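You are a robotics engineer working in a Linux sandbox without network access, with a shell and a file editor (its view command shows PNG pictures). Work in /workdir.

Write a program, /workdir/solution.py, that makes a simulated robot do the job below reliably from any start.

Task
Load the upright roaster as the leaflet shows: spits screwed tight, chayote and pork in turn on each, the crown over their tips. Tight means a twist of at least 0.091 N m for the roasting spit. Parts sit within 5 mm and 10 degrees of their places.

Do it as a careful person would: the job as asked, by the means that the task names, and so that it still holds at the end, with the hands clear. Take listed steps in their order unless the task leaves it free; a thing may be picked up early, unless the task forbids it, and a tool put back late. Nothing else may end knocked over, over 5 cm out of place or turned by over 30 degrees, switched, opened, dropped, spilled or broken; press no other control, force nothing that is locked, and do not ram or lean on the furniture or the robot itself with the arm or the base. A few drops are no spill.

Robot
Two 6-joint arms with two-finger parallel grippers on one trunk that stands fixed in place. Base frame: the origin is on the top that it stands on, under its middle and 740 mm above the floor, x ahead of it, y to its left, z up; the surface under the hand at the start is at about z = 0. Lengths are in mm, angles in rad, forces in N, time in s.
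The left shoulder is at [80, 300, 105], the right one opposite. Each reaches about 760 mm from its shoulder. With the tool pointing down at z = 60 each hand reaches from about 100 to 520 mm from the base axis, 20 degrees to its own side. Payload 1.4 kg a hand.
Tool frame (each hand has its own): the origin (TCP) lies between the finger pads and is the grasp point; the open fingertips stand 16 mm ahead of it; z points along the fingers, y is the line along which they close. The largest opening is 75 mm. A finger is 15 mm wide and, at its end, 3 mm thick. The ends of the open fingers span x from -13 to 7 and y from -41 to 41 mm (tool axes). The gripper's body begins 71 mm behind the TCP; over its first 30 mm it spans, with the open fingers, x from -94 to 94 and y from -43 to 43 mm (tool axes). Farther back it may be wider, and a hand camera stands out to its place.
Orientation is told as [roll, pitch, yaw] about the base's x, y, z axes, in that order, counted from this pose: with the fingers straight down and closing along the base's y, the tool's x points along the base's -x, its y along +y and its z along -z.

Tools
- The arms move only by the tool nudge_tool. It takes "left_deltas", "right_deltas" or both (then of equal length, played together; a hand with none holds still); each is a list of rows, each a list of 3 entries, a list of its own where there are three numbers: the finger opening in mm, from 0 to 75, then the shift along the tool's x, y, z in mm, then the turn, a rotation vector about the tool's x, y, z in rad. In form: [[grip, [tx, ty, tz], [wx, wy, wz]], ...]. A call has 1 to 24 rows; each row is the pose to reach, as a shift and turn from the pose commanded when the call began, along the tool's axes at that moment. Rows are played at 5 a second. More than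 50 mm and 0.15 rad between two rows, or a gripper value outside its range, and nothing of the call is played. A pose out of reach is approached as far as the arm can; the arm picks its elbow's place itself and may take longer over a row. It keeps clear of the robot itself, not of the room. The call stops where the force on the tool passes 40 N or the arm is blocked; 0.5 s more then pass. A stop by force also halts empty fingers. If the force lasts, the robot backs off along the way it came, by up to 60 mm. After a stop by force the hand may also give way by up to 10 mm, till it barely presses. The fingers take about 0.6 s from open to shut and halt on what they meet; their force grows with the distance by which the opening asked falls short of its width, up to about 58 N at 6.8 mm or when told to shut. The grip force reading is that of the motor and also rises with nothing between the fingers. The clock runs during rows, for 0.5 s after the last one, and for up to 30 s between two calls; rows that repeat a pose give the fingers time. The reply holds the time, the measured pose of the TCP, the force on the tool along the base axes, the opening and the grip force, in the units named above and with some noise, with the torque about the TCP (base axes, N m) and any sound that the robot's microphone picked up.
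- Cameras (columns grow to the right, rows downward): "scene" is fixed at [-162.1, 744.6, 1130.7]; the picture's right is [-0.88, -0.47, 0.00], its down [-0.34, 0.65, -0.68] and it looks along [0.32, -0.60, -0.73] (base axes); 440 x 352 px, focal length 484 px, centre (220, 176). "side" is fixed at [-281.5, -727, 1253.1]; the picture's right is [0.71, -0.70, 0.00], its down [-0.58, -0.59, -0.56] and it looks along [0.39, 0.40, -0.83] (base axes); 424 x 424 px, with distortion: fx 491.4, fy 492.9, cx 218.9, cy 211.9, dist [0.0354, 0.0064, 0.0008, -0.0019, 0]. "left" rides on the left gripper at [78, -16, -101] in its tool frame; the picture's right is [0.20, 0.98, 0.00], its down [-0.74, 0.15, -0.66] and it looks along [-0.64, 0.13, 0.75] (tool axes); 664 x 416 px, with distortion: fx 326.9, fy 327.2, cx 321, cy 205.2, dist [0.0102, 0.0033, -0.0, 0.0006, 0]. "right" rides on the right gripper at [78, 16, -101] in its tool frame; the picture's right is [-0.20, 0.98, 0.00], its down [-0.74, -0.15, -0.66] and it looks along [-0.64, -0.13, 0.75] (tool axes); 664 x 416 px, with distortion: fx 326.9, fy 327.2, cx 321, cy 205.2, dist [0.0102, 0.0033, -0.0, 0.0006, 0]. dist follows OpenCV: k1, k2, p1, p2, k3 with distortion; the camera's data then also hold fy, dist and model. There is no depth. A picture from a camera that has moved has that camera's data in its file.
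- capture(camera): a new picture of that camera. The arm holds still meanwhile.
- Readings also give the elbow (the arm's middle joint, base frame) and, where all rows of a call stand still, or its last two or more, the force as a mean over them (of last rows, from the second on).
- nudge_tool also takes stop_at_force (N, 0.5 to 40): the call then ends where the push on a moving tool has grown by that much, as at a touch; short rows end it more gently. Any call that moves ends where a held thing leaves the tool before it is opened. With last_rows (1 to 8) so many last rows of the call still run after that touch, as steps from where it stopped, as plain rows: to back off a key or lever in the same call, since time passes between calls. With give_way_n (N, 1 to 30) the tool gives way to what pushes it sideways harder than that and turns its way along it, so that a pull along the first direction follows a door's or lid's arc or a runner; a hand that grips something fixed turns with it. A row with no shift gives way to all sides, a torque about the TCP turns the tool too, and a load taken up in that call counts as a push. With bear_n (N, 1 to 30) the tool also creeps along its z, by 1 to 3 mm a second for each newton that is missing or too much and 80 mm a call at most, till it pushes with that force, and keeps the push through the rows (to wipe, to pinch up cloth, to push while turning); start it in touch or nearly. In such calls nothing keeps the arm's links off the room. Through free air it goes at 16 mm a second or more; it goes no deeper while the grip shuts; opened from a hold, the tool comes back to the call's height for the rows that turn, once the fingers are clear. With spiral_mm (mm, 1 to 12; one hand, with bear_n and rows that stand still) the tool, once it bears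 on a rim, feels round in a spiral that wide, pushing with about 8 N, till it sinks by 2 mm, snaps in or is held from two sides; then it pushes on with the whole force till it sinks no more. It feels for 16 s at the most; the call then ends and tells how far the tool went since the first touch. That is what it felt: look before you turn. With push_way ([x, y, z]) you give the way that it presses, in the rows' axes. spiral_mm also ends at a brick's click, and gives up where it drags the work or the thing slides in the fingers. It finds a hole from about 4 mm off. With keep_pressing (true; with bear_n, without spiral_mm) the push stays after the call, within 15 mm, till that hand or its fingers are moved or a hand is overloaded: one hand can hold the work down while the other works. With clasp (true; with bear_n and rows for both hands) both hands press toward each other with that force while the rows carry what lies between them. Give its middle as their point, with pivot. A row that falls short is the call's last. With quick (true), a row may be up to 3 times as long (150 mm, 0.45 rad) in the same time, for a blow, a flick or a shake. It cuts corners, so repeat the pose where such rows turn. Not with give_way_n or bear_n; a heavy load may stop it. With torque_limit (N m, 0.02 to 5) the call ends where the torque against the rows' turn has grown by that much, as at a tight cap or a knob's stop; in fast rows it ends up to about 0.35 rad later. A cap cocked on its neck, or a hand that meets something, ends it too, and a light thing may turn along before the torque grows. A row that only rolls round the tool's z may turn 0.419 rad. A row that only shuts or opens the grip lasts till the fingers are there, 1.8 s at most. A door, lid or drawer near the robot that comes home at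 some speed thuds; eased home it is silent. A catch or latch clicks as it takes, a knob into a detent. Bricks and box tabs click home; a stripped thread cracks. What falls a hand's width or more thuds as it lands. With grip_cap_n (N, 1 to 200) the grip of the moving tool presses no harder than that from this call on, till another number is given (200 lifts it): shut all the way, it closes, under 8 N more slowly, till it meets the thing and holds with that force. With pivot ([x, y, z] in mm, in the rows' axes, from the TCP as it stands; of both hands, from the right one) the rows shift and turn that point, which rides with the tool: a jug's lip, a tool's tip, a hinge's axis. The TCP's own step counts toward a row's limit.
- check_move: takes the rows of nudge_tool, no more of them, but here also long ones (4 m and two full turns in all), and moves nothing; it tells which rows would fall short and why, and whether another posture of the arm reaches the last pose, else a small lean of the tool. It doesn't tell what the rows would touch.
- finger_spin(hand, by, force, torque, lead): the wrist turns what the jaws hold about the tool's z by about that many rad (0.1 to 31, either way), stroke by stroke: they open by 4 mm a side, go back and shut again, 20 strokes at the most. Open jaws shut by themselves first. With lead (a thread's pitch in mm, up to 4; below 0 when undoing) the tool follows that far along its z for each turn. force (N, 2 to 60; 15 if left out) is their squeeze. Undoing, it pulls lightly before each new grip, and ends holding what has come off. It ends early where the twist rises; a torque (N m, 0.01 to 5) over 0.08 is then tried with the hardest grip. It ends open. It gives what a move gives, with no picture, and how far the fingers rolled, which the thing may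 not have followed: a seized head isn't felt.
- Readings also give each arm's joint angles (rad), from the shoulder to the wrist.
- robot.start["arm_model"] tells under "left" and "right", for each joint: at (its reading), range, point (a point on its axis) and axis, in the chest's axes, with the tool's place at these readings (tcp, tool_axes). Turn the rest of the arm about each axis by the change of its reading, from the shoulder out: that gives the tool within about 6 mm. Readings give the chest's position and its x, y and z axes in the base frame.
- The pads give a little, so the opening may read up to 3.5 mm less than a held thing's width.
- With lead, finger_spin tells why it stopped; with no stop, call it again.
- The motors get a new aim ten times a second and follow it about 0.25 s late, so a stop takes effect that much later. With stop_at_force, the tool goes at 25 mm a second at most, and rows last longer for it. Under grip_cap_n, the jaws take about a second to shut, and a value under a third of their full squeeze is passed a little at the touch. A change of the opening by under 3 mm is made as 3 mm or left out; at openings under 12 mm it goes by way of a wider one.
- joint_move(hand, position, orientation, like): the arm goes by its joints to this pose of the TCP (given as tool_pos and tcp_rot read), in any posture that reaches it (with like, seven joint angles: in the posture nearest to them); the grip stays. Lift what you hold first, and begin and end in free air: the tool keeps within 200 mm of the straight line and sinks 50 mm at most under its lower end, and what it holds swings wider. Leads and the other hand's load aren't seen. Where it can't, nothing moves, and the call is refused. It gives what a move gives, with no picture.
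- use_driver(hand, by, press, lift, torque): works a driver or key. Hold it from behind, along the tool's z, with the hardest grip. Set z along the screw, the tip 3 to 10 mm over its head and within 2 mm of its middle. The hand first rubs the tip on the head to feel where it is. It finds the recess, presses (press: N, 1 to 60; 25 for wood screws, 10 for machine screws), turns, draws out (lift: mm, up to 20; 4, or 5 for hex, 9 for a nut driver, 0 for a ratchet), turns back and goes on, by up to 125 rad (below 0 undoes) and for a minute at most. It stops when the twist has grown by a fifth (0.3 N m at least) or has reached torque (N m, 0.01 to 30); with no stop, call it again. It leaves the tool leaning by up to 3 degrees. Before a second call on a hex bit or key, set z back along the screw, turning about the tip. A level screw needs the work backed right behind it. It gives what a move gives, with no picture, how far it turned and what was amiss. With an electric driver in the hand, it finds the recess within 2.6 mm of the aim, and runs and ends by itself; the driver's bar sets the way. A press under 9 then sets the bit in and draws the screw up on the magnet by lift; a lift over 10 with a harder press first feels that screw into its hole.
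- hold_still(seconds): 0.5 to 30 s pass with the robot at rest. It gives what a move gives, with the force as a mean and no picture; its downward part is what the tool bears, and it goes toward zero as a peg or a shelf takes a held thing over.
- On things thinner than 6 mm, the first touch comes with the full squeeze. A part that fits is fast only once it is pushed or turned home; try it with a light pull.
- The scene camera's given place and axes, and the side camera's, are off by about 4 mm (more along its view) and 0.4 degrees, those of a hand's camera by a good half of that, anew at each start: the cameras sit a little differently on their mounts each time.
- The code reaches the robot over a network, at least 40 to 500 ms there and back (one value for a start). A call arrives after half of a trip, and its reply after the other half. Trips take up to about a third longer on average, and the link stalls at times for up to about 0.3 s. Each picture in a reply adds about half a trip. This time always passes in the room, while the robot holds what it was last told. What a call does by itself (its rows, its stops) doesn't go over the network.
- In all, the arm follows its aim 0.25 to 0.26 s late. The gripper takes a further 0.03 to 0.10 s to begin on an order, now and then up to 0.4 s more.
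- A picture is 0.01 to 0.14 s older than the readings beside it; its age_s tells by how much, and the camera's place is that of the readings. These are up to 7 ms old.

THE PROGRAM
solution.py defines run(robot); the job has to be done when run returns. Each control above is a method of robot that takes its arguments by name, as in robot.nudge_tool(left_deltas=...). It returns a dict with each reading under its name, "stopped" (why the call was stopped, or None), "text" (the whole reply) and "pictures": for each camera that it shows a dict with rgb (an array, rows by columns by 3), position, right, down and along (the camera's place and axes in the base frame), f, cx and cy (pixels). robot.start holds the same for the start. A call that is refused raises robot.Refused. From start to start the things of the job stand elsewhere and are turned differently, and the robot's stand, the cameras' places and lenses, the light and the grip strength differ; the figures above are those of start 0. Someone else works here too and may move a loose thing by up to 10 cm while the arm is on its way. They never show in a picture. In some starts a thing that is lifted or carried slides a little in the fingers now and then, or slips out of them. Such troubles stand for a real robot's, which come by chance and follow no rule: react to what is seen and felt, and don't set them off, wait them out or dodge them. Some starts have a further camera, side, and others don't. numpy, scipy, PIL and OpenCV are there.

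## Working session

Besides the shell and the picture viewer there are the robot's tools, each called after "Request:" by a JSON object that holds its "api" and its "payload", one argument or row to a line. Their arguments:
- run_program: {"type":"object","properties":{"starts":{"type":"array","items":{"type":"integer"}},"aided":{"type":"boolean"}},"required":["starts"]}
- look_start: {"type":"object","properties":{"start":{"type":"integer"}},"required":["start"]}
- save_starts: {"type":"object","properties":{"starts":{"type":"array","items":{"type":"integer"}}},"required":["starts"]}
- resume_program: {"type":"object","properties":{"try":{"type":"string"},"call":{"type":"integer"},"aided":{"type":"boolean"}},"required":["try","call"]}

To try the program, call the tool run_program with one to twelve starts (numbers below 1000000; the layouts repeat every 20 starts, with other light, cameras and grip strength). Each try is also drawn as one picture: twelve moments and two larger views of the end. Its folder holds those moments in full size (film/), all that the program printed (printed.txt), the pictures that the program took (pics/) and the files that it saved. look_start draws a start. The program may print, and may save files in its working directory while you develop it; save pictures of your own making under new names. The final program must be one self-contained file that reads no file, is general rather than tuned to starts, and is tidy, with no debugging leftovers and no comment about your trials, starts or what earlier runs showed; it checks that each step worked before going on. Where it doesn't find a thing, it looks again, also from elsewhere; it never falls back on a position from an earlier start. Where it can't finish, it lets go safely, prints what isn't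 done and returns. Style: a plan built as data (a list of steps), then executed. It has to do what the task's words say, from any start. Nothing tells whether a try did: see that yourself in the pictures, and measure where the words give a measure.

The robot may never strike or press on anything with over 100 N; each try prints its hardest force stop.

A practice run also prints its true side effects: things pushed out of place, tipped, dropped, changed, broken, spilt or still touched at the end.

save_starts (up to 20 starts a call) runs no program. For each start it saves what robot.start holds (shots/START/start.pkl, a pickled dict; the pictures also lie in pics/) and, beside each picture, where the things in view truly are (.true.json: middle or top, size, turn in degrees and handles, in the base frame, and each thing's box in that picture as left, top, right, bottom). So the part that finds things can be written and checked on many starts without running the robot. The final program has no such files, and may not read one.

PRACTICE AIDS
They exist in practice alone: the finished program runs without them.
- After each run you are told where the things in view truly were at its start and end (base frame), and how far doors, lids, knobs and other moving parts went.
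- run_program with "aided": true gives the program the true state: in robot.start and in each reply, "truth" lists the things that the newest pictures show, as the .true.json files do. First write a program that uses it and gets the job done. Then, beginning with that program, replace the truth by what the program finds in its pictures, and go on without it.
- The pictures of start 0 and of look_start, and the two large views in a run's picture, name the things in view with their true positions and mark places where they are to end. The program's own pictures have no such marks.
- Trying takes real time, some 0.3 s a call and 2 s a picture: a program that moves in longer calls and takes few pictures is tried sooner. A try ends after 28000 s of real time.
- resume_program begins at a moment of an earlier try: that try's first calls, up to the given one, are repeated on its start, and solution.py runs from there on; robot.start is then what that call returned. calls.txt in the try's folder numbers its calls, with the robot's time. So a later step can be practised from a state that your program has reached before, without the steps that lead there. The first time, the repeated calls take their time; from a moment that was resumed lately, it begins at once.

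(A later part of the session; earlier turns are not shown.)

```bash
cd /workdir && cat src/d_parts.py src/e_room.py
```

```text
# ---------------------------------------------------------------- the parts' shapes
def balls(centres, radius):
    centres = np.reshape(centres, (-1, 3))
    return np.column_stack([centres, np.broadcast_to(radius, len(centres))])


def between(a, b):
    """The gap between two sets of balls."""
    return np.min(norm(a[..., None, :3] - b[:, :3]) - a[..., None, 3] - b[:, 3], axis=(-1, -2), initial=np.inf)


def stroke(a, b, count, weight=1.0):
    """Points along a straight edge, with tangents as long as each point counts."""
    a, b = np.array(a, float), np.array(b, float)
    return a + (b - a) * (np.arange(count)[:, None] + 0.5) / count, np.tile(weight * (b - a) / count, (count, 1))


def hoop(centre, radius, count, weight=1.0):
    out = heading(np.arange(count) * 2 * np.pi / count)
    return centre + radius * out, np.cross(Z, out) * weight * radius * 2 * np.pi / count


def flanks(eye, radius, low, high, count):
    """The two lines that a cylinder round z shows to each eye."""
    spread = np.arccos(np.minimum(radius / apart(eye, 0 * Z), 1))
    points, tangents = stroke(low * Z, high * Z, count)
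    return [(points + radius * heading(bearing(eye) + side * spread)[:, None], -side * tangents) for side in (-1, 1)]


def drum(eye, radius, low, high, count=24, rounded=0.0):
    """The edges that a solid cylinder shows; with rounded rims, only its outline."""
    radius, low, high = radius - rounded, low + rounded, high - rounded
    found = flanks(eye, radius, low, high, count // 6)
    for height, up in ((low, -1), (high, 1)):
        points, tangents = hoop(height * Z, radius, count)
        wall, face = eye[:, :2] @ points[:, :2].T > radius ** 2, up * (eye[:, 2:] - height) > 0
        seen = up * (1.0 * wall - face) if rounded else wall | face
        found.append((points, tangents * seen[..., None]))
    return [(p + rounded * unit(np.cross(t, p - eye[:, None])), t) for p, t in found]


def grips(heights, pitches, best_pitch, yaws=(0,), leans=(0,)):
    """Ways to hold a thing round its axis: the pads' heights, the tool's axes, and a cost for each."""
    height, yaw, pitch, lean = (a.ravel() for a in np.meshgrid(heights, yaws, pitches, leans))
    cost = ((pitch - best_pitch) / 20) ** 2 + ((height - heights[0]) / 30) ** 2 + (yaw / 40) ** 2 + (lean / 4) ** 2
    return height, tool_axes(yaw * DEG, pitch * DEG, lean * DEG), cost


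class Thing:
    """A rigid part. Its kind gives its shape, in its own axes: balls that cover it and the edges that an eye sees."""

    EDGES, PARTS, LEAST, share = "all_edges", (), 0.27, 1.0

    def __init__(self, pos, axes=np.eye(3)):
        self.pos, self.axes = np.array(pos, float), np.array(axes, float)

    def at(self, local):
        return self.pos + np.asarray(local, float) @ self.axes.T

    def moved(self, pos, axes):
        thing = copy.copy(self)
        thing.pos, thing.axes = pos, axes
        return thing

    def seen_from(self, p, axes):
        return self.moved((self.pos - p) @ axes, axes.T @ self.axes)

    def carried_by(self, p, axes):
        return self.moved(p + axes @ self.pos, axes @ self.axes)

    def adopt(self, other):
        self.pos, self.axes = other.pos, other.axes

    def balls(self):
        return balls(self.at(self.BALLS[:, :3]), self.BALLS[:, 3])

    def bounds(self):
        """Points a little outside the thing."""
        centres, radii = self.balls()[:, :3], self.BALLS[:, 3:]
        return centres + (radii + 3) * unit(centres - self.middle)

    @property
    def middle(self):
        return self.at(self.BALLS[:, :3].mean(0))

    @property
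    def tilt(self):
        return np.arccos(np.clip(self.axes[2, 2], -1, 1))

    def has_its_colour(self, view):
        """Bare metal has none to go by."""
        return True

    @property
    def doubt(self):
        """A cost for going after a thing that the pictures barely bore out."""
        return 60 * max(self.LEAST + 0.09 - self.share, 0)

    @property
    def play(self):
        """How far off its pose may be when the hand comes for it."""
        return self.PLAY

    def holds(self, held=None):
        """Tool poses for each way to hold the thing (or for the way it is held), at each turn in which it looks the same."""
        turns = self.axes @ rot(np.outer(np.arange(self.TURNS) * 2 * np.pi / self.TURNS, Z))
        if held is not None:
            axes = turns[None] @ held.axes.T
            return self.pos - axes @ held.pos, axes
        height, axes, _ = self.GRIPS
        axes = turns @ axes[:, None]
        return self.at(np.outer(height, Z))[:, None] - axes @ PAD, axes


class Round(Thing):
    """Its origin is its middle; the hole runs along z."""

    EDGES, TURNS, BOTTOM, TOP = "colour_edges", 24, -ROUND_H / 2, ROUND_H / 2
    WIDTH, OPENING, SQUEEZE, LIFT = 39.0, 54.0, 3, 28.0
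    PLAY, PLAY_IN_HAND, PLAY_IN_PLACE = ((5, 5, 0), (0, 0, 0)), ((3, 0.7, 1.5), (1.5, 4, 0)), ((2, 2, 4), (0, 0, 0))
    GRIPS = grips([0.0], range(-25, 41, 5), 10)
    BALLS = np.concatenate([balls(circle(0 * Z, 12.5, n=10), 8.5), balls(0 * Z, 8.5)])

    def edges(self, eye):
        mouth, tangents = hoop(0 * Z, HOLE_R - 0.3, 12, 1.5)
        return drum(eye, ROUND_R, self.BOTTOM, self.TOP, 30, 3.0) + [(mouth + np.sign(eye[:, None, 2:]) * 7.5 * Z, tangents)]

    def has_its_colour(self, view):
        uv = view.project(self.at(circle(self.TOP * Z, 13)))
        return view.sample(np.float32(self.colour(view)), uv)[view.shows(uv)].sum() > 0.5 * max(view.shows(uv).sum(), 16)


class Chayote(Round):
    name = "chayote round"

    @staticmethod
    def colour(view):
        return (view.red < 0.07 + 0.1 * view.blue) & (view.blue < -0.2)


class Pork(Round):
    name = "pork round"

    @staticmethod
    def colour(view):
        return (view.red + 0.6 * view.blue > 0.2) & (view.blue > -0.17) & (view.red > 0.2)


class Nut(Thing):
    """A spit's lower end. The hand leans so that the rod passes between its slide and its camera."""

    name, LEAST, TURNS = "nut", 0.2, 36
    WIDTH, OPENING, SQUEEZE, LIFT = 27.5, 42.0, 200, 18.0
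    PLAY = (2.5, 2.5, 0), (0, 0, 0)
    GRIPS = grips([14.0], [-15, -19, -23], -19, leans=[0, -4, 4, -8, 8])
    BALLS = np.concatenate([balls(circle(z * Z, 8, n=6), 7.0) for z in (7, 15)])

    def edges(self, eye):
        return drum(eye, NUT_R - 0.3, 0.3, NUT_H - 0.3)


class Facets(Nut):
    def edges(self, eye):
        points, tangents = stroke(2 * Z, 17 * Z, 2)
        return [(points + NUT_R * heading(bearing(eye) + a * DEG)[:, None], tangents) for a in range(-50, 51, 20)]


class Rod(Thing):
    BALLS = balls(np.outer(np.arange(25, 110, 6), Z), 3.5)

    def edges(self, eye, low=NUT_H + 2):
        return flanks(eye, ROD_R, low, SPIT_L - 5, 12) + flanks(eye, ROD_R / 2, SPIT_L - 4, SPIT_L, 2)


class Spit(Thing):
    """Its origin is the middle of the nut's underside; z runs to the tip."""

    name, PARTS, LEAST = "spit", (Nut, Rod, Facets), 0.24
    TURNS, BOTTOM, TOP = 36, 0.0, SPIT_L
    WIDTH, OPENING, SQUEEZE, LIFT = 6.0, 24.0, 200, 50.0
    PLAY, PLAY_IN_HAND = ((5, 5, 0), (0, 0, 0)), ((1.5, 0.5, 1), (1, 2, 0))
    GRIPS = grips([80.0, 68.0, 56.0, 92.0], range(-10, 36, 5), 0)
    PINCHES = np.array(list(itertools.product([88, 76, 62, 46], [0, 180], range(-20, 31, 5), range(-21, 22, 7))), float).T
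    BALLS = np.concatenate([Nut.BALLS, Rod.BALLS])

    def edges(self, eye):
        return [edge for part in self.PARTS for edge in part.edges(self, eye)]

    @property
    def play(self):
        return self.PLAY if self.tilt < 45 * DEG else ((5, 5, 3), (0, 0, 3))

    def pinches(self, chosen=slice(None)):
        """Tool poses that have the rod, as it lies, between the fingertips."""
        along, flip, pitch, lean = self.PINCHES[:, chosen, None]
        axes = rot(lean * DEG * self.axes[:, 2]) @ tool_axes(bearing(self.axes[:, 2]) + flip[..., 0] * DEG, pitch[..., 0] * DEG)
        return self.at(along * Z) - axes @ PINCH, axes


class Crown(Thing):
    """Its origin is the middle of its underside; one eye lies along x."""

    name, TURNS, BOTTOM, TOP = "crown", 3, 0.0, KNOB_Z
    WIDTH, OPENING, SQUEEZE, LIFT = 23.5, 40.0, 30, 30.0
    PLAY, PLAY_IN_HAND, PLAY_IN_PLACE = ((5, 5, 2), (0, 0, 3)), ((2, 0.7, 2), (1, 3, 3)), ((2, 2, 3), (0, 0, 2))
    GRIPS = grips([21.0], range(-10, 31, 5), 10, yaws=range(-45, 61, 15))
    BALLS = np.concatenate([balls(circle(2 * Z, r, n=3), 6.0) for r in (16, 26, 36)] + [balls([[0, 0, 8], [0, 0, 20]], 13)]
                           + [balls(circle(eye, 8, n=6), 4.5) for eye in circle(3 * Z, STUD_CIRCLE, n=3)])

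    def edges(self, eye):
        middle = STUD_CIRCLE * X + CROWN_H * Z
        arm = [hoop(middle, 12, 14), hoop(middle, 4.4, 10, 1.5)] + [stroke([18, y, 5], [40, y, 5], 3) for y in (-6.2, 6.2)]
        turns = rot(np.outer(np.arange(3) * 120 * DEG, Z))
        return drum(eye, KNOB_R, 16, KNOB_Z, 18, 2.0) + [(p @ turn.T, t @ turn.T) for turn in turns for p, t in arm]


class Roaster(Thing):
    """The foot with what has been put on it. Its origin is on the table; the first stud lies along x."""

    name, LEAST = "roaster", 0.2
    STUDS = circle(FLOOR_Z * Z, STUD_CIRCLE, n=3)
    BALLS = balls(circle(15 * Z, FOOT_R - 6, n=60), 8.0)

    def __init__(self, pos, yaw=0.0):
        super().__init__(at_height(pos, 0), rot(yaw * Z))
        self.stacks = [], [], [], []

    def level(self, k):
        """The height of the place for the next part on a stud."""
        return FLOOR_Z + (NUT_H + ROUND_H * (len(self.stacks[k]) - 1) if self.stacks[k] else 0)

    def place(self, kind, k):
        """A part in its place: next on a stud or, in the middle, over all three."""
        return kind(at_height(self.pos if k == MIDDLE else self.at(self.STUDS[k]), self.level(k % MIDDLE) - kind.BOTTOM), self.axes)

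    def balls(self):
        local = [self.BALLS] + [balls(circle(self.level(0) * Z, r, n=3), 18.0) for r in (0, 25, 52) if self.stacks[MIDDLE]]
        for k, stud in enumerate(self.STUDS):
            local.append(Spit(stud).balls() if self.stacks[k] else balls(stud + 8 * Z, 4.0))
            local += [Round(stud + (NUT_H + ROUND_H * (i + 0.5)) * Z).balls() for i in range(len(self.stacks[k]) - 1)]
        local = np.concatenate(local)
        return balls(self.at(local[:, :3]), local[:, 3])

    def edges(self, eye):
        found = [hoop(RIM_Z * Z, FOOT_R, 90, 0.5)]
        for k, stud in enumerate(self.STUDS):
            if self.stacks[k]:
                edges = Rod.edges(self, eye - stud, self.level(k) - FLOOR_Z + 1)
            else:
                edges = [(p, 2 * t) for p, t in drum(eye - stud, STUD_R, 0, STUD_H, 12, 0.5)]
            found += [(p + stud, t) for p, t in edges]
        return found


class Leaflet(Thing):
    """Its origin is the middle of its lower edge; x points behind it."""

    LEAN, HALF, LENGTH = 30 * DEG, 210.0, 295.0
    BALLS = balls(np.outer(np.linspace(-HALF, HALF, 9), Y), 1.0)

    def edges(self, eye):
        up = 150 * np.array([np.sin(self.LEAN), 0, np.cos(self.LEAN)])
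        corners = [side * self.HALF * Y for side in (-1, 1)]
        return [stroke(*corners, 40)] + [stroke(corner, corner + up, 12, 1.5) for corner in corners]


# ---------------------------------------------------------------- fitting a part to pictures
def match(thing, pos, axes, view, field):
    """For each pose, how many millimetres of the thing's edges the picture bears out, and how many it could."""
    eye = np.einsum("ni,nij->nj", view.pos - pos, axes)
    parts = [[np.broadcast_to(a, (len(pos),) + a.shape[-2:]) for a in part] for part in thing.edges(eye)]
    points, tangents = (np.concatenate(a, 1).astype(np.float32) for a in zip(*parts))
    turn = (np.swapaxes(axes, 1, 2) @ view.axes).astype(np.float32)
    local, tangents = (points - eye[:, None].astype(np.float32)) @ turn, tangents @ turn
    along = tangents[..., :2] - local[..., :2] * tangents[..., 2:] / np.maximum(local[..., 2:], 1)
    uv = view.pixel(local)
    seen, length = view.sample(field, uv), norm(along) + 1e-6
    u, v = along[..., 0], along[..., 1]
    shown = view.shows(uv)
    agree = (seen[..., 0] * (v * v - u * u) - seen[..., 1] * 2 * u * v) / length
    return (agree * shown).sum(1), (length * shown).sum(1)


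def blurred(thing, view, mm):
    field, pixels = getattr(view, thing.EDGES), mm * view.scale(thing.middle)
    return cv2.GaussianBlur(field, (0, 0), pixels) * np.hypot(1, pixels / 1.2) if pixels > 0.5 else field


def freedoms(shift=(0, 0, 0), turn=(0, 0, 0), axes=np.eye(3)):
    """The ways in which a pose may be off, as rows of shift and turn, each one standard deviation long."""
    rows = np.kron(np.eye(2), axes.T) * np.concatenate([shift, np.multiply(turn, DEG)])[:, None]
    return rows[norm(rows) > 0]


def fit(thing, views, ways, blur=2.5, about=None, count=120, rounds=9):
    """Move a thing the given ways till its edges lie best on the pictures'. Gives it, with the share borne out."""
    chance = np.random.default_rng(0)
    about = thing.middle if about is None else about
    weights = unit([min(view.scale(thing.middle), 1.6) for view in views]) ** 2

    def poses(x):
        turns = rot(x @ ways[:, 3:])
        return about + x @ ways[:, :3] + turns @ (thing.pos - about), turns @ thing.axes

    mean, spread = np.zeros(len(ways)), 1.3 * np.eye(len(ways))
    for i, mm in enumerate(blur * 0.7 ** np.arange(rounds)):
        x = mean + chance.normal(size=(count * (3 if i == 0 else 1), len(ways))) @ spread.T
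        x[0] = mean
        score = sum(w * match(thing, *poses(x), view, blurred(thing, view, mm))[0] for w, view in zip(weights, views))
        best = x[np.argsort(1.5 * norm(x) ** 2 - score)[:count // 8]]
        mean = best.mean(0)
        spread = np.linalg.cholesky(0.8 * np.cov(best.T).reshape(len(ways), -1) + 0.2 * spread @ spread.T)
    pos, axes = poses(mean[None])
    thing = thing.moved(pos[0], axes[0])
    thing.share = borne_out(thing, views)
    return thing


def borne_out(thing, views):
    """The share of a thing's edges that the pictures bear out; where it has parts, each must show."""
    if thing.PARTS:
        shares = [max(borne_out(part(thing.pos, thing.axes), views), 0) for part in thing.PARTS[:1 + len(views)]]
        return float(np.prod(shares) ** (1 / len(shares)))
    found, could = 0.0, 1e-9
    for view in views:
        slack = np.concatenate([[0 * Z], circle(0 * Z, 1.2, view.pos - thing.pos, 6)]) * (len(views) > 1)
        a, b = match(thing, thing.pos + slack, np.tile(thing.axes, (7, 1, 1)), view, blurred(thing, view, 0.6))
        weight = min(view.scale(thing.middle), 1.6) ** 2
        found, could = found + weight * a.max(), could + weight * max(b[0], 15)
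    return float(found / could)


def best_views(thing, views, most):
    """The pictures that show a thing whole and large."""
    points = thing.balls()[:, :3]
    grades = np.array([view.shows(view.project(points), 8).mean() ** 3 * view.focal[0] / norm(view.pos - thing.middle)
                       * np.sqrt(max(unit(view.pos - thing.middle)[2], 0)) for view in views])
    return [views[i] for i in np.argsort(-grades)[:most] if grades[i] > max(0.15, 0.35 * grades.max())]
# ---------------------------------------------------------------- keeping clear
TRAVEL_Z = 24.0


class Room:
    """What the hands must keep clear of: balls round the things and the robot, the ground and the leaflet."""

    def __init__(self, arms):
        self.arms, self.roaster, self.ground, self.things = arms, None, None, []
        self.posts = np.concatenate([balls(np.outer(np.arange(0, 500, 40), Z), 55.0)] + [
            balls(at_height(arm.chain.base, 0) + np.outer([20, 60, 100], Z), 56.0) for arm in arms])

    def other(self, arm):
        return self.arms[arm is self.arms[0]]

    def clutter(self, but=()):
        """Balls round all that is on the table."""
        found = [thing.balls() for thing in [self.roaster, *self.things] if thing is not None and thing not in but]
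        return np.concatenate(found + [self.posts] + ([self.ground.pegs] if self.ground else []))

    def off_leaflet(self, points):
        """How far points are from the leaflet; till that is measured, from a wall behind the roaster."""
        if self.roaster is None:
            return np.full(points.shape[:-1], np.inf)
        leaflet = self.ground.leaflet if self.ground else Leaflet(self.roaster.pos + (FOOT_R + 25) * X)
        x, y, z = np.moveaxis((points - leaflet.pos) @ leaflet.axes, -1, 0)
        ahead = z * np.sin(Leaflet.LEAN - DEG) - x * np.cos(Leaflet.LEAN - DEG)
        return np.maximum(ahead, np.abs(y) - Leaflet.HALF - 4) if self.ground else ahead

    def clearance(self, arm, q, gap=None, load=None, but=(), floor=BOARD_Z):
        """For each posture, the least distance of the hand and its load from everything else.

        With no floor given, the hand is at work: the other arm is parked, the ground's true shape counts,
        and the fingertips and the load may touch it.
        """
        p, axes, joint_axes, joints = arm.chain.links(np.atleast_2d(q))
        load = arm.load if load is None else load
        hulls, points = hand_shape(round(max(arm.gap, arm.opening) if gap is None else gap))
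        corners = p[:, None] + points @ np.swapaxes(axes, 1, 2)
        ground = self.ground.height(corners, 2.0) - 8 * np.clip(points[:, 2] / TIP_Z, 0, 1) if floor is None else floor
        least = np.minimum(corners[..., 2] - ground, self.off_leaflet(corners)).min(1)
        motor = joints[:, 4, None] + 55 * joint_axes[:, 4, None] * [[-1], [1]]
        least = np.minimum(least, self.off_leaflet(motor).min(1) - 45)
        other = self.other(arm)
        others = np.concatenate([self.clutter(but), other.body(other.parked if floor is None else other.q)])
        upper = joints[:, 1, None] + (joints[:, 2] - joints[:, 1])[:, None] * np.linspace(0.15, 1, 5)[:, None]
        local = (np.concatenate([np.broadcast_to(others[:, :3], (len(p), len(others), 3)), upper], 1) - p[:, None]) @ axes
        radii = np.broadcast_to(np.concatenate([others[:, 3], np.full(5, 44.0)]), local.shape[:2])
        for low, high, faces in hulls:
            box = norm(np.maximum(0, np.maximum(low - local, local - high)))
            near = np.nonzero(box - radii < least[:, None].clip(0.1, 40))
            inside = (local[near] @ faces[:, :3].T + faces[:, 3]).max(1)
            np.minimum.at(least, near[0], np.where(inside > 0, np.maximum(inside, box[near]), inside) - radii[near])
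        if len(load):
            near = np.nonzero(norm(local - load[:, :3].mean(0)) - radii < 130)
            np.minimum.at(least, near[0], between(balls(local[near], radii[near])[:, None], load))
            held = p[:, None] + load[:, :3] @ np.swapaxes(axes, 1, 2)
            above = np.inf if floor is None else held[..., 2] - floor
            least = np.minimum(least, (np.minimum(above, self.off_leaflet(held)) - load[:, 3]).min(1))
        return np.minimum(least, 40.0)

    def costs(self, arm, p, axes, lifts, gap, but=()):
        """How awkward it is to work at each pose and at some heights above it; infinite where it can't be done."""
        cost, way = np.full(p.shape[:-1], np.inf), np.stack([p + lift * Z for lift in lifts])
        q, slack = arm.chain.solve(way, axes)
        slack = slack.min(0)
        good = slack > 0.02
        if good.any():
            parts = np.array_split(q[:, good].reshape(-1, 6), 1 + good.sum() // 100)
            clear = np.concatenate([self.clearance(arm, part, gap, NOTHING, but, None) for part in parts]).reshape(len(lifts), -1).min(0)
            cost[good] = np.where(clear > 2.5, 0.08 / slack[good] + 8 / np.clip(clear, 1, 15) + arm.reluctance(q[-1, good]), np.inf)
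        return cost

    def raised(self, arm, q, rise):
        """A posture above another, the tool swung outward as far as the wrist needs."""
        p, axes = arm.chain.pose(q)
        out = heading(bearing(p - arm.chain.base))
        swings = rot(np.outer(np.arange(0, 50, 6) * DEG, np.cross(out, Z)))
        postures, slack = arm.chain.solve(p + rise * Z, swings @ axes, q)
        return postures[np.argmax(slack > 0.01)] if rise > 0 and slack.max() > 0.01 else q

    def detours(self, arm, start, goal):
        """Ways from one posture to another: straight, then ever higher, then by random postures on the way."""
        yield []
        heights = arm.chain.pose(np.array([start, goal]))[0][:, 2]
        chance = np.random.default_rng(0)
        for level in (50, 80, 110, 150, 190, 240):
            ends = [self.raised(arm, q, max(level - z, 0)) for q, z in zip((start, goal), heights)]
            yield ends
        for level in (0, 80, 130, 190) * 40:
            ends = [self.raised(arm, q, max(level - z, 0)) for q, z in zip((start, goal), heights)]
            middles = (ends[0] + ends[1]) / 2 + chance.normal(0, 0.35, (30, 6))
            middles = middles[arm.chain.slack(middles) > 0.03]
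            if len(middles):
                yield [ends[0], middles[np.argmax(self.clearance(arm, middles))], ends[1]]

    def route(self, arm, goal, margin=16.0):
        """Postures that lead to a goal, as low as is safe."""
        start = arm.q
        ends = self.clearance(arm, [start, goal], floor=TRAVEL_Z) - 1.5
        best, most = None, -np.inf
        for between in self.detours(arm, start, goal):
            way = [start, *between, goal]
            path = np.concatenate([np.linspace(a, b, 2 + int(np.abs(b - a).max() / 0.025)) for a, b in zip(way, way[1:])])
            p = arm.chain.pose(path)[0]
            gone = np.cumsum(norm(np.diff(p, axis=0, prepend=p[:1])))
            wanted = np.minimum(margin, np.minimum(ends[0] + 0.1 * gone, ends[1] + 0.1 * (gone[-1] - gone)))
            spare = np.min(self.clearance(arm, path, floor=TRAVEL_Z) - wanted)
            if spare >= 0:
                return [*between, goal]
            if spare > most:
                best, most = [*between, goal], spare
        if most < -0.5 * margin:
            arm.shunned.append(goal)
            raise NoWay(f"no clear way for the {arm.name} hand")
        return best

    def travel(self, arm, goal):
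        """Go to a posture. Where the robot's command has strayed from ours on the way, bring the two together."""
        arm.sag = np.zeros(6)
        arm.follow(self.route(arm, goal) + [goal] * 2)
        if norm(arm.pose()[0] - arm.chain.pose(goal)[0]) > 6:
            arm.rest()
            arm.follow([goal] * 2)

    def go(self, arm, p, axes):
        q, slack = arm.chain.solve(p, axes)
        if slack < 0:
            raise NoWay(f"the {arm.name} hand doesn't reach there")
        self.travel(arm, q)
```

```bash
cd /workdir && sed -n 1,380p src/g_job.py
```

```text
# ---------------------------------------------------------------- taking bearings
COUNTS = {Spit: 3, Chayote: 6, Pork: 6, Crown: 1}


class Scout:
    """Finds the roaster, calibrates the arms on it and keeps track of what lies where."""

    def __init__(self, robot):
        self.link = Link(robot)
        self.arms = [Arm(self.link, name) for name in HANDS]
        self.room = Room(self.arms)
        self.worker, self.counts, self.seed = None, dict(COUNTS), itertools.count()

    def park(self, arm):
        if np.abs(arm.q - arm.parked).max() > 0.1:
            self.room.travel(arm, arm.parked)

    def use(self, arm):
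        """Give one arm the table to itself."""
        self.park(self.room.other(arm))
        self.worker = arm
        return arm

    def by_distance(self, place):
        return sorted(self.arms, key=lambda arm: abs(apart(place, arm.chain.base) - 250))

    def look(self, arm):
        return arm.look().without(np.concatenate([self.room.posts, arm.body(hand=False), self.room.other(arm).body()]))

    def look_from(self, arm, postures):
        """A picture from each of the postures that there is a clear way to."""
        views = []
        for q in tour(postures, arm.q):
            with contextlib.suppress(NoWay):
                self.room.travel(arm, q)
                views.append(self.look(arm))
        return views

    def peek(self, arm, p, axes, points):
        """A picture of some points from a pose, or from as near to it as shows them all from above."""
        steps = [0, 15, 35, 60], [0, -20, 20, -45], [0, -22, 22], [0, -8, 8, -16, 16, -28, 28], [0, -30, 30, -60, 60]
        rise, back, aside, swing, turn = (a.reshape(-1, 1) for a in np.meshgrid(*steps))
        level = np.array([np.cross(Z, axes[:, 1]), axes[:, 1] * [1, 1, 0]])
        q, slack = arm.chain.solve(p + rise * Z + np.hstack([back, aside]) @ level, rot(turn * DEG * Z) @ axes @ rot(swing * DEG * Y))
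        effort = norm(np.hstack([rise / 2, back, aside, 2 * swing, turn]))[slack > 0.01]
        q = q[slack > 0.01]
        if not len(q):
            raise NoWay(f"the {arm.name} hand doesn't reach there")
        shown = np.minimum(in_sight(self.room, arm, q, points, 11), 1).mean(1) ** 3
        self.room.travel(arm, q[np.argmax(shown - effort / 250 - np.maximum(9 - self.room.clearance(arm, q), 0) / 3)])
        return self.look(arm)

    def spot_foot(self):
        """The foot's middle, from the fixed camera or, where that doesn't show it, from a hand's."""
        for arm in self.arms:
            self.park(arm)
        centre = find_foot(View(self.link.picture("scene")))
        for swing, arm in itertools.product((-40, -15, -60), self.arms):
            if centre is None:
                axes = tool_axes(arm.side * swing * DEG, 12 * DEG)
                place = at_height(arm.chain.base + 230 * heading(arm.side * swing * DEG), 170)
                self.room.travel(self.use(arm), arm.chain.solve(place, axes)[0])
                centre = find_foot(self.look(arm))
        if centre is None:
            raise Trouble("the roaster's foot is nowhere to be seen")
        return at_height(centre, 0)

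    def follow_roaster(self):
        """Measure the roaster afresh, wherever it now stands."""
        roaster, fits = self.room.roaster, []
        views = self.look_over(roaster.pos, FOOT_R + 50)
        for centre in [roaster.pos] + [centre for view in views if (centre := find_foot(view)) is not None]:
            rough = refit(roaster.moved(at_height(centre, 0), roaster.axes), views, freedoms((6, 6, 0)))
            turns = rot(np.outer(np.arange(-60, 60, 3) * DEG, Z)) @ roaster.axes
            best = np.argmax(scan(rough, np.tile(rough.pos, (len(turns), 1)), turns, views))
            fits += [refit(rough.moved(rough.pos, axes), views, freedoms((3, 3, 0), (0, 0, 3))) for axes in (turns[best], roaster.axes)]
        found = max(fits, key=lambda thing: thing.share)
        if found.share > roaster.LEAST + 0.1:
            roaster.adopt(found)

    def calibrate(self, arm, first):
        """Look at the foot from unlike postures, and fit the arm's errors to the pictures."""
        foot = self.room.roaster
        pool = viewpoints(self.room, self.use(arm), foot.pos + 15 * Z, (230, 440), lowest=100, seed=next(self.seed))
        pool = pool[(in_sight(self.room, arm, pool, foot.pos + circle(RIM_Z * Z, 70, n=8)) > 0).all(1)]
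        if len(pool) < 10:
            raise Trouble(f"the {arm.name} hand can't get a view of the foot")
        views = self.look_from(arm, spread_out(pool, 10))
        seen = [(view, centre) for view in views if (centre := find_foot(view)) is not None]
        if len(seen) < 4:
            raise Trouble("the foot is not where it was")
        arm.gain = np.median([table_gain(view, centre) for view, centre in seen], 0)
        for view in views:
            view.gain = arm.gain
            view.shed()
        sightings, yaw = [], None
        for view, centre in seen:
            sighting = sight_foot(view, centre, yaw)
            if sighting and sighting["studs"] >= 2:
                sightings.append((view, sighting))
                yaw = bearing(sighting["axes"][:, 0])
        if len(sightings) < 4:
            raise Trouble("the foot's studs don't show")
        self.room.roaster, misfit = calibrate(arm, sightings, foot, first)
        if misfit > 1.5:
            raise Trouble(f"the {arm.name} hand's pictures of the foot don't agree")
        for view in views:
            arm.place(view)
            view.shed()
        return views

    def survey(self, arm):
        """Photograph this arm's half of the table."""
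        foot = self.room.roaster.pos
        cells = grid([90, foot[1] - 525], [580, foot[1] + 526], BOARD_Z, 25).reshape(-1, 3)
        behind = (cells[:, 0] > foot[0] + 150) & (np.abs(cells[:, 1] - foot[1]) < 170)
        cells = cells[(cells[:, 1] * arm.side > -30) & (apart(cells, foot) > 90) & (apart(cells, arm.chain.base) > 75) & ~behind]
        return self.look_from(arm, covering(self.room, self.use(arm), cells, 13, next(self.seed)))

    def take_bearings(self):
        """Find the roaster, calibrate both arms on it, and map the table."""
        self.room.ground, self.room.things, views = None, [], []
        for arm in self.arms:
            arm.rest()
        self.room.roaster = Roaster(self.spot_foot())
        for i, arm in enumerate(self.by_distance(self.room.roaster.pos)):
            views += self.calibrate(arm, i == 0)
            views += self.survey(arm)
        roaster = self.room.roaster
        reaches = np.min([apart(roaster.at(roaster.STUDS), arm.chain.base) for arm in self.arms], 0)
        roaster.axes = roaster.axes @ rot(np.argmax(reaches) * 120 * DEG * Z)
        self.room.ground = Ground(roaster, views)
        self.restock(views, roaster.pos, 620)

    def restock(self, views, place, radius):
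        """Replace what is known of the things round a place by what new pictures show."""
        room = self.room
        stacks = room.roaster.balls()[len(Roaster.BALLS):]
        cells = grid(np.maximum(place - radius - 60, [40, -900, 0]), np.minimum(place + radius + 60, [640, 900, 0]), 20)
        room.things = [thing for thing in room.things if apart(thing.middle, place) > radius]
        found = take_stock([view.without(stacks) for view in views], cells, room.ground, self.counts, room.things + [room.roaster])
        room.things += [thing for thing in found if apart(thing.middle, place) < radius + 15]

    def look_over(self, place, radius):
        """Pictures of the surroundings of a place."""
        cells = grid(place - radius, place + radius, BOARD_Z, 20).reshape(-1, 3)
        cells = cells[(apart(cells, place) < radius) & ~self.room.ground.barred(cells)]
        views = []
        for arm in self.by_distance(place):
            if len(views) < 3 and len(cells):
                views += self.look_from(self.use(arm), covering(self.room, arm, cells, 5, next(self.seed), 3))
        return views

    def look_round(self, place, radius=130.0):
        """Look afresh at the things round a place."""
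        if views := self.look_over(place, radius):
            self.restock(views, place, radius)

    def loose(self, kind):
        """The things of a kind that are still to be put on; looks over the whole table when none is known."""
        if not any(type(thing) is kind for thing in self.room.things):
            self.restock([view for arm in self.arms for view in self.survey(arm)], self.room.roaster.pos, 620)
        things = [thing for thing in self.room.things if type(thing) is kind]
        if not things:
            raise Trouble(f"no {kind.name} is to be seen")
        return things

    def sight(self, thing, view, play):
        """Correct a thing's pose by a picture."""
        found = fit(thing, [view], freedoms(*play))
        if found.share < thing.LEAST:
            raise Missing(f"the {thing.name} is not where it was")
        thing.adopt(found)

    def examine(self, arm, thing, p, axes):
        """Correct a thing's pose by a picture from near a tool pose or, failing that, from higher up."""
        arm.opening = OPEN
        with contextlib.suppress(Missing):
            return self.sight(thing, self.peek(self.use(arm), p, axes, thing.bounds()), thing.play)
        return self.sight(thing, self.peek(arm, p + 45 * Z, axes, thing.bounds()), thing.play)

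    def sight_held(self, arm, view, play=None):
        """Correct how a thing sits in the hand by a picture."""
        p, axes = view.tool
        thing = arm.held.carried_by(p, axes)
        frame = orthonormal(np.column_stack([np.cross(axes[:, 1], thing.axes[:, 2]), axes[:, 1], thing.axes[:, 2]]))
        found = fit(thing, [view], freedoms(*(play or thing.PLAY_IN_HAND), frame), about=p + axes @ PAD)
        if found.share < thing.LEAST:
            raise Trouble(f"the {thing.name} doesn't sit in the hand as it should")
        arm.held = found.seen_from(p, axes)
        return found


# ---------------------------------------------------------------- moving things
def cheapest(costs):
    if not np.isfinite(costs.min()):
        raise NoWay("no grip is within reach")
    return np.unravel_index(np.argmin(costs), costs.shape)


class Handler(Scout):
    """Picks things up, stands spits on their nuts and lays things down."""

    def __init__(self, robot):
        super().__init__(robot)
        self.site = None

    def pick_costs(self, arm, thing, held=None):
        """For each grip and turn, how awkward it is to take a thing from where it rests, or to leave it there."""
        return self.room.costs(arm, *thing.holds(held), (0, thing.LIFT if held is None else 25), thing.OPENING, [thing])

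    def hold_costs(self, arm, thing, later):
        """For each grip and turn, the whole cost of taking a thing, given what it costs later on."""
        return self.pick_costs(arm, thing) + later + thing.GRIPS[2][:, None] + thing.doubt

    def take_hold(self, arm, thing, later):
        """Look at a thing, and shut the fingers on it. Gives the grip and turn."""
        self.site = thing.middle
        p, axes = (a[cheapest(self.hold_costs(arm, thing, later))] for a in thing.holds())
        self.examine(arm, thing, p + thing.LIFT * Z, axes)
        choice = cheapest(self.hold_costs(arm, thing, later) + 4 * norm(rotvec(axes.T @ thing.holds()[1])))
        p, axes = (a[choice] for a in thing.holds())
        arm.opening = thing.OPENING
        self.room.go(arm, p + thing.LIFT * Z, axes)
        arm.settle(p + thing.LIFT * Z, axes, PAD, 1.5)
        feel = isinstance(thing, Round) and thing.tilt == 0
        high = arm.lower(p, axes, 5.0, 8.0 if feel else 0.0, 6.0)
        if high is not None:
            if high > 9:
                raise Trouble(f"the fingers met something above the {thing.name}")
            if feel:
                thing.pos[2] = (arm.pose()[0] + np.concatenate(fingers(arm.gap)) @ axes.T)[:, 2].min() - thing.BOTTOM
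            arm.line(arm.pose()[0] + 1.5 * Z)
        self.grasp(arm, thing)
        return choice

    def grasp(self, arm, thing):
        """Shut the fingers on a thing; that brings its axis midway between the pads."""
        if abs(arm.grip(0, thing.SQUEEZE) - thing.WIDTH) > 3.5:
            raise Trouble(f"the fingers didn't shut on the {thing.name}")
        held = arm.held = thing.seen_from(*arm.pose())
        held.pos[1] -= held.at((PAD - held.pos) @ held.axes[:, 2] * Z)[1]
        self.room.things = [other for other in self.room.things if other is not thing]

    def let_go(self, arm):
        """Open the fingers and draw them up; gives the thing where it was left."""
        thing = arm.held.carried_by(*arm.pose())
        arm.held = None
        arm.grip(thing.OPENING)
        arm.lift(thing.LIFT)
        return thing

    def spots(self, thing, arms):
        """The thing at rest on free level places, those first that suit some arms best."""
        ground, reach = self.room.ground, apart(thing.BALLS, 0 * Z).max() + 9
        places = grid([150, ground.middle - 450], [480, ground.middle + 450], 0, 20).reshape(-1, 3)
        places[:, 2] = ground.height(places)
        level = (np.abs(ground.off_boards(places)) > reach + 3) & (apart(places, ground.foot.pos) > FOOT_R + reach + 10)
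        places = places[level & (between(balls(places + 10 * Z, reach)[:, None], self.room.clutter([thing])) > 18)]
        effort = sum(((apart(places, arm.chain.base) - 320) / 80) ** 2 for arm in arms) + apart(places, thing.pos) / 60 / len(arms) ** 2
        for i in peaks(places, np.exp(-effort / 10), 30, 30):
            for yaw in (0, 40, 80)[:3 if thing.TURNS == 3 else 1]:
                yield thing.moved(places[i] - thing.BOTTOM * Z, rot(yaw * DEG * Z))

    def lay_down(self, arm, spot):
        """Leave the held thing at a spot."""
        choice = cheapest(self.pick_costs(arm, spot, arm.held))
        p, axes = (a[choice] for a in spot.holds(arm.held))
        self.room.go(arm, p + 25 * Z, axes)
        self.site = spot.pos
        with contextlib.suppress(Trouble):
            self.sight_held(arm, self.look(arm))
        p, axes = (a[choice] for a in spot.holds(arm.held))
        arm.settle(p + 25 * Z, axes, arm.held.pos, 2.0)
        if (arm.lower(p, axes, 6.0, 2.0 if isinstance(spot, Round) else 8.0) or 0) > 15:
            raise Trouble(f"something is in the {spot.name}'s way")
        spot.pos[:2] = self.let_go(arm).pos[:2]
        self.room.things.append(spot)

    def put_aside(self, arm, onward=None):
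        """Lay the held thing down; where it can be, at a spot from which some arm can take it on."""
        thing, fallback = arm.held.carried_by(*arm.pose()), None
        lying = isinstance(thing, Spit) and thing.tilt > 60 * DEG
        for spot in self.beds(thing, arm) if lying else self.spots(thing, [arm] + list(onward or [])[:1]):
            if np.isfinite(self.pick_costs(arm, spot, arm.held).min()):
                fallback = fallback or spot
                if not onward or self.best_hold([spot], onward):
                    return self.lay_down(arm, spot)
        if fallback is None:
            raise Trouble(f"there is no free place for the {thing.name}")
        return self.lay_down(arm, fallback)

    def unload(self, arm):
        """Free a hand: lay its load aside or, failing that, set it down where it is."""
        try:
            arm.lift(20)
            self.put_aside(arm)
        except Trouble:
            if arm.held is not None:
                arm.line(at_height(arm.pose()[0], TIP_Z), step=4.0, stop_at_force=4)
                self.room.things.append(self.let_go(arm))

    def best_hold(self, things, onward):
        """The arm and thing that cost least, with what each grip costs that arm later on; or None."""
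        offers = [(self.hold_costs(arm, thing, later).min(), (arm, thing, later)) for arm, later in onward.items() for thing in things]
        return min([(np.inf, None)] + offers, key=lambda offer: offer[0])[1]

    def bring_closer(self, things, onward):
        """Move one of some things to where an arm can take it on."""
        reachable = [(arm, thing) for thing in things for arm in self.arms if np.isfinite(self.pick_costs(arm, thing).min())]
        for arm, thing in reachable:
            for spot in self.spots(thing, [arm, next(iter(onward))]):
                hold = self.best_hold([thing], {arm: self.pick_costs(arm, spot).min(1, keepdims=True)})
                if hold and self.best_hold([spot], onward):
                    self.take_hold(*hold)
                    arm.lift(thing.LIFT)
                    return self.put_aside(arm, onward)
        raise Trouble(f"no hand can fetch a {things[0].name}")

    def pinch_offers(self, spits, costs):
        """Arms, lying spits and pinches that can be made, the cheapest first."""
        offers, _, pitch, lean = [], *Spit.PINCHES[1:]
        chosen = np.nonzero(np.isfinite(costs))[0]
        costs = (costs + (pitch / 18) ** 2 + (lean / 6) ** 2)[chosen]
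        for spit, arm in itertools.product(spits, self.arms):
            total = costs + self.room.costs(arm, *spit.pinches(chosen), (0, 30), PINCH_OPENING, [spit]) + spit.doubt
            offers += [(total[i], arm, spit, chosen[i]) for i in np.argsort(total)[:10] if np.isfinite(total[i])]
        return [offer[1:] for offer in sorted(offers, key=lambda offer: offer[0])]

    def reach_rod(self, arm, spit, pinch):
        """Look at a lying spit, and bring the fingertips down beside its rod; to the ground, where that is near."""
        self.site = spit.middle
        p, axes = spit.pinches(pinch)
        self.examine(arm, spit, p + 40 * Z, axes)
        p, axes = spit.pinches(pinch)
        arm.opening = PINCH_OPENING
        self.room.go(arm, p + 30 * Z, axes)
        arm.settle(p + 30 * Z, axes, PINCH)
        high = arm.lower(p, axes, 8.0, 5.0)
        if high is not None:
            if high > 12:
                raise Trouble("the fingers met something above the spit")
            arm.line(arm.pose()[0] + 0.5 * Z)

    def raising(self, arm, spit, p, axes):
        """The tool poses that swing a pinched spit up about its nut's edge till it hangs; None where the arm can't.

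        Where the hand can't get over the nut, the nut is dragged part of the way.
        """
        edge, t = spit.pos - NUT_R * Z, np.linspace(0, 1, 17)[1:, None]
        lever = p + axes @ PINCH - edge
        out, first = heading(bearing(lever)), np.arcsin(unit(lever)[2])
        angles = first + t * (68 * DEG - first)
        arc = edge + norm(lever) * (np.cos(angles) * out + np.sin(angles) * Z) + 30 * t ** 8 * Z
        for drag, tilt in itertools.product((0.0, 0.3, 0.6), (20, 10, 0, -10, -20)):
            last = rot(tilt * DEG * np.cross(Z, out)) @ tool_axes(bearing(axes[:, 1]) - np.pi / 2)
            turns = axes @ rot(t * rotvec(axes.T @ last))
            way = arc + drag * norm(lever) * t ** 2 * out - turns @ PINCH
            if np.isfinite(self.room.costs(arm, way, turns, (0,), 8.0, [spit]).max()):
                return way, turns
        return None

    def best_pinch(self, spits):
        """The arm, spit and pinch near its tip from which it is best raised; or None."""
        along, _, _, lean = Spit.PINCHES
        for arm, spit, pinch in self.pinch_offers(spits, np.where((along > 55) & (np.abs(lean) < 15), ((along - 76) / 12) ** 2, np.inf)):
            if self.raising(arm, spit, *spit.pinches(pinch)):
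                return arm, spit, pinch
        return None

    def beds(self, spit, arm):
        """A spit lying at free level places, those first that suit an arm best."""
        ground = self.room.ground
        nuts = grid([190, ground.middle - 450], [420, ground.middle + 450], 0, 25).reshape(-1, 3)
        pos, axes = ground.laid_spits(np.repeat(nuts, 12, 0), np.tile(np.arange(12) * 30 * DEG, len(nuts)))
        points = pos[:, None] + np.arange(-10, 131, 20)[:, None] * axes[:, None, :, 2]
        effort = ((apart(points[:, [1, 5]], arm.chain.base) - 300) ** 2).sum(1)
        effort[(np.abs(np.sign(ground.off_boards(points)).sum(1)) < 8) | (apart(points, ground.foot.pos).min(1) < FOOT_R + 30)] = np.inf
        clutter = self.room.clutter([spit])
        beds = (spit.moved(pos[i], axes[i]) for i in np.argsort(effort) if np.isfinite(effort[i]) and between(balls(points[i], 26), clutter) > 0)
```

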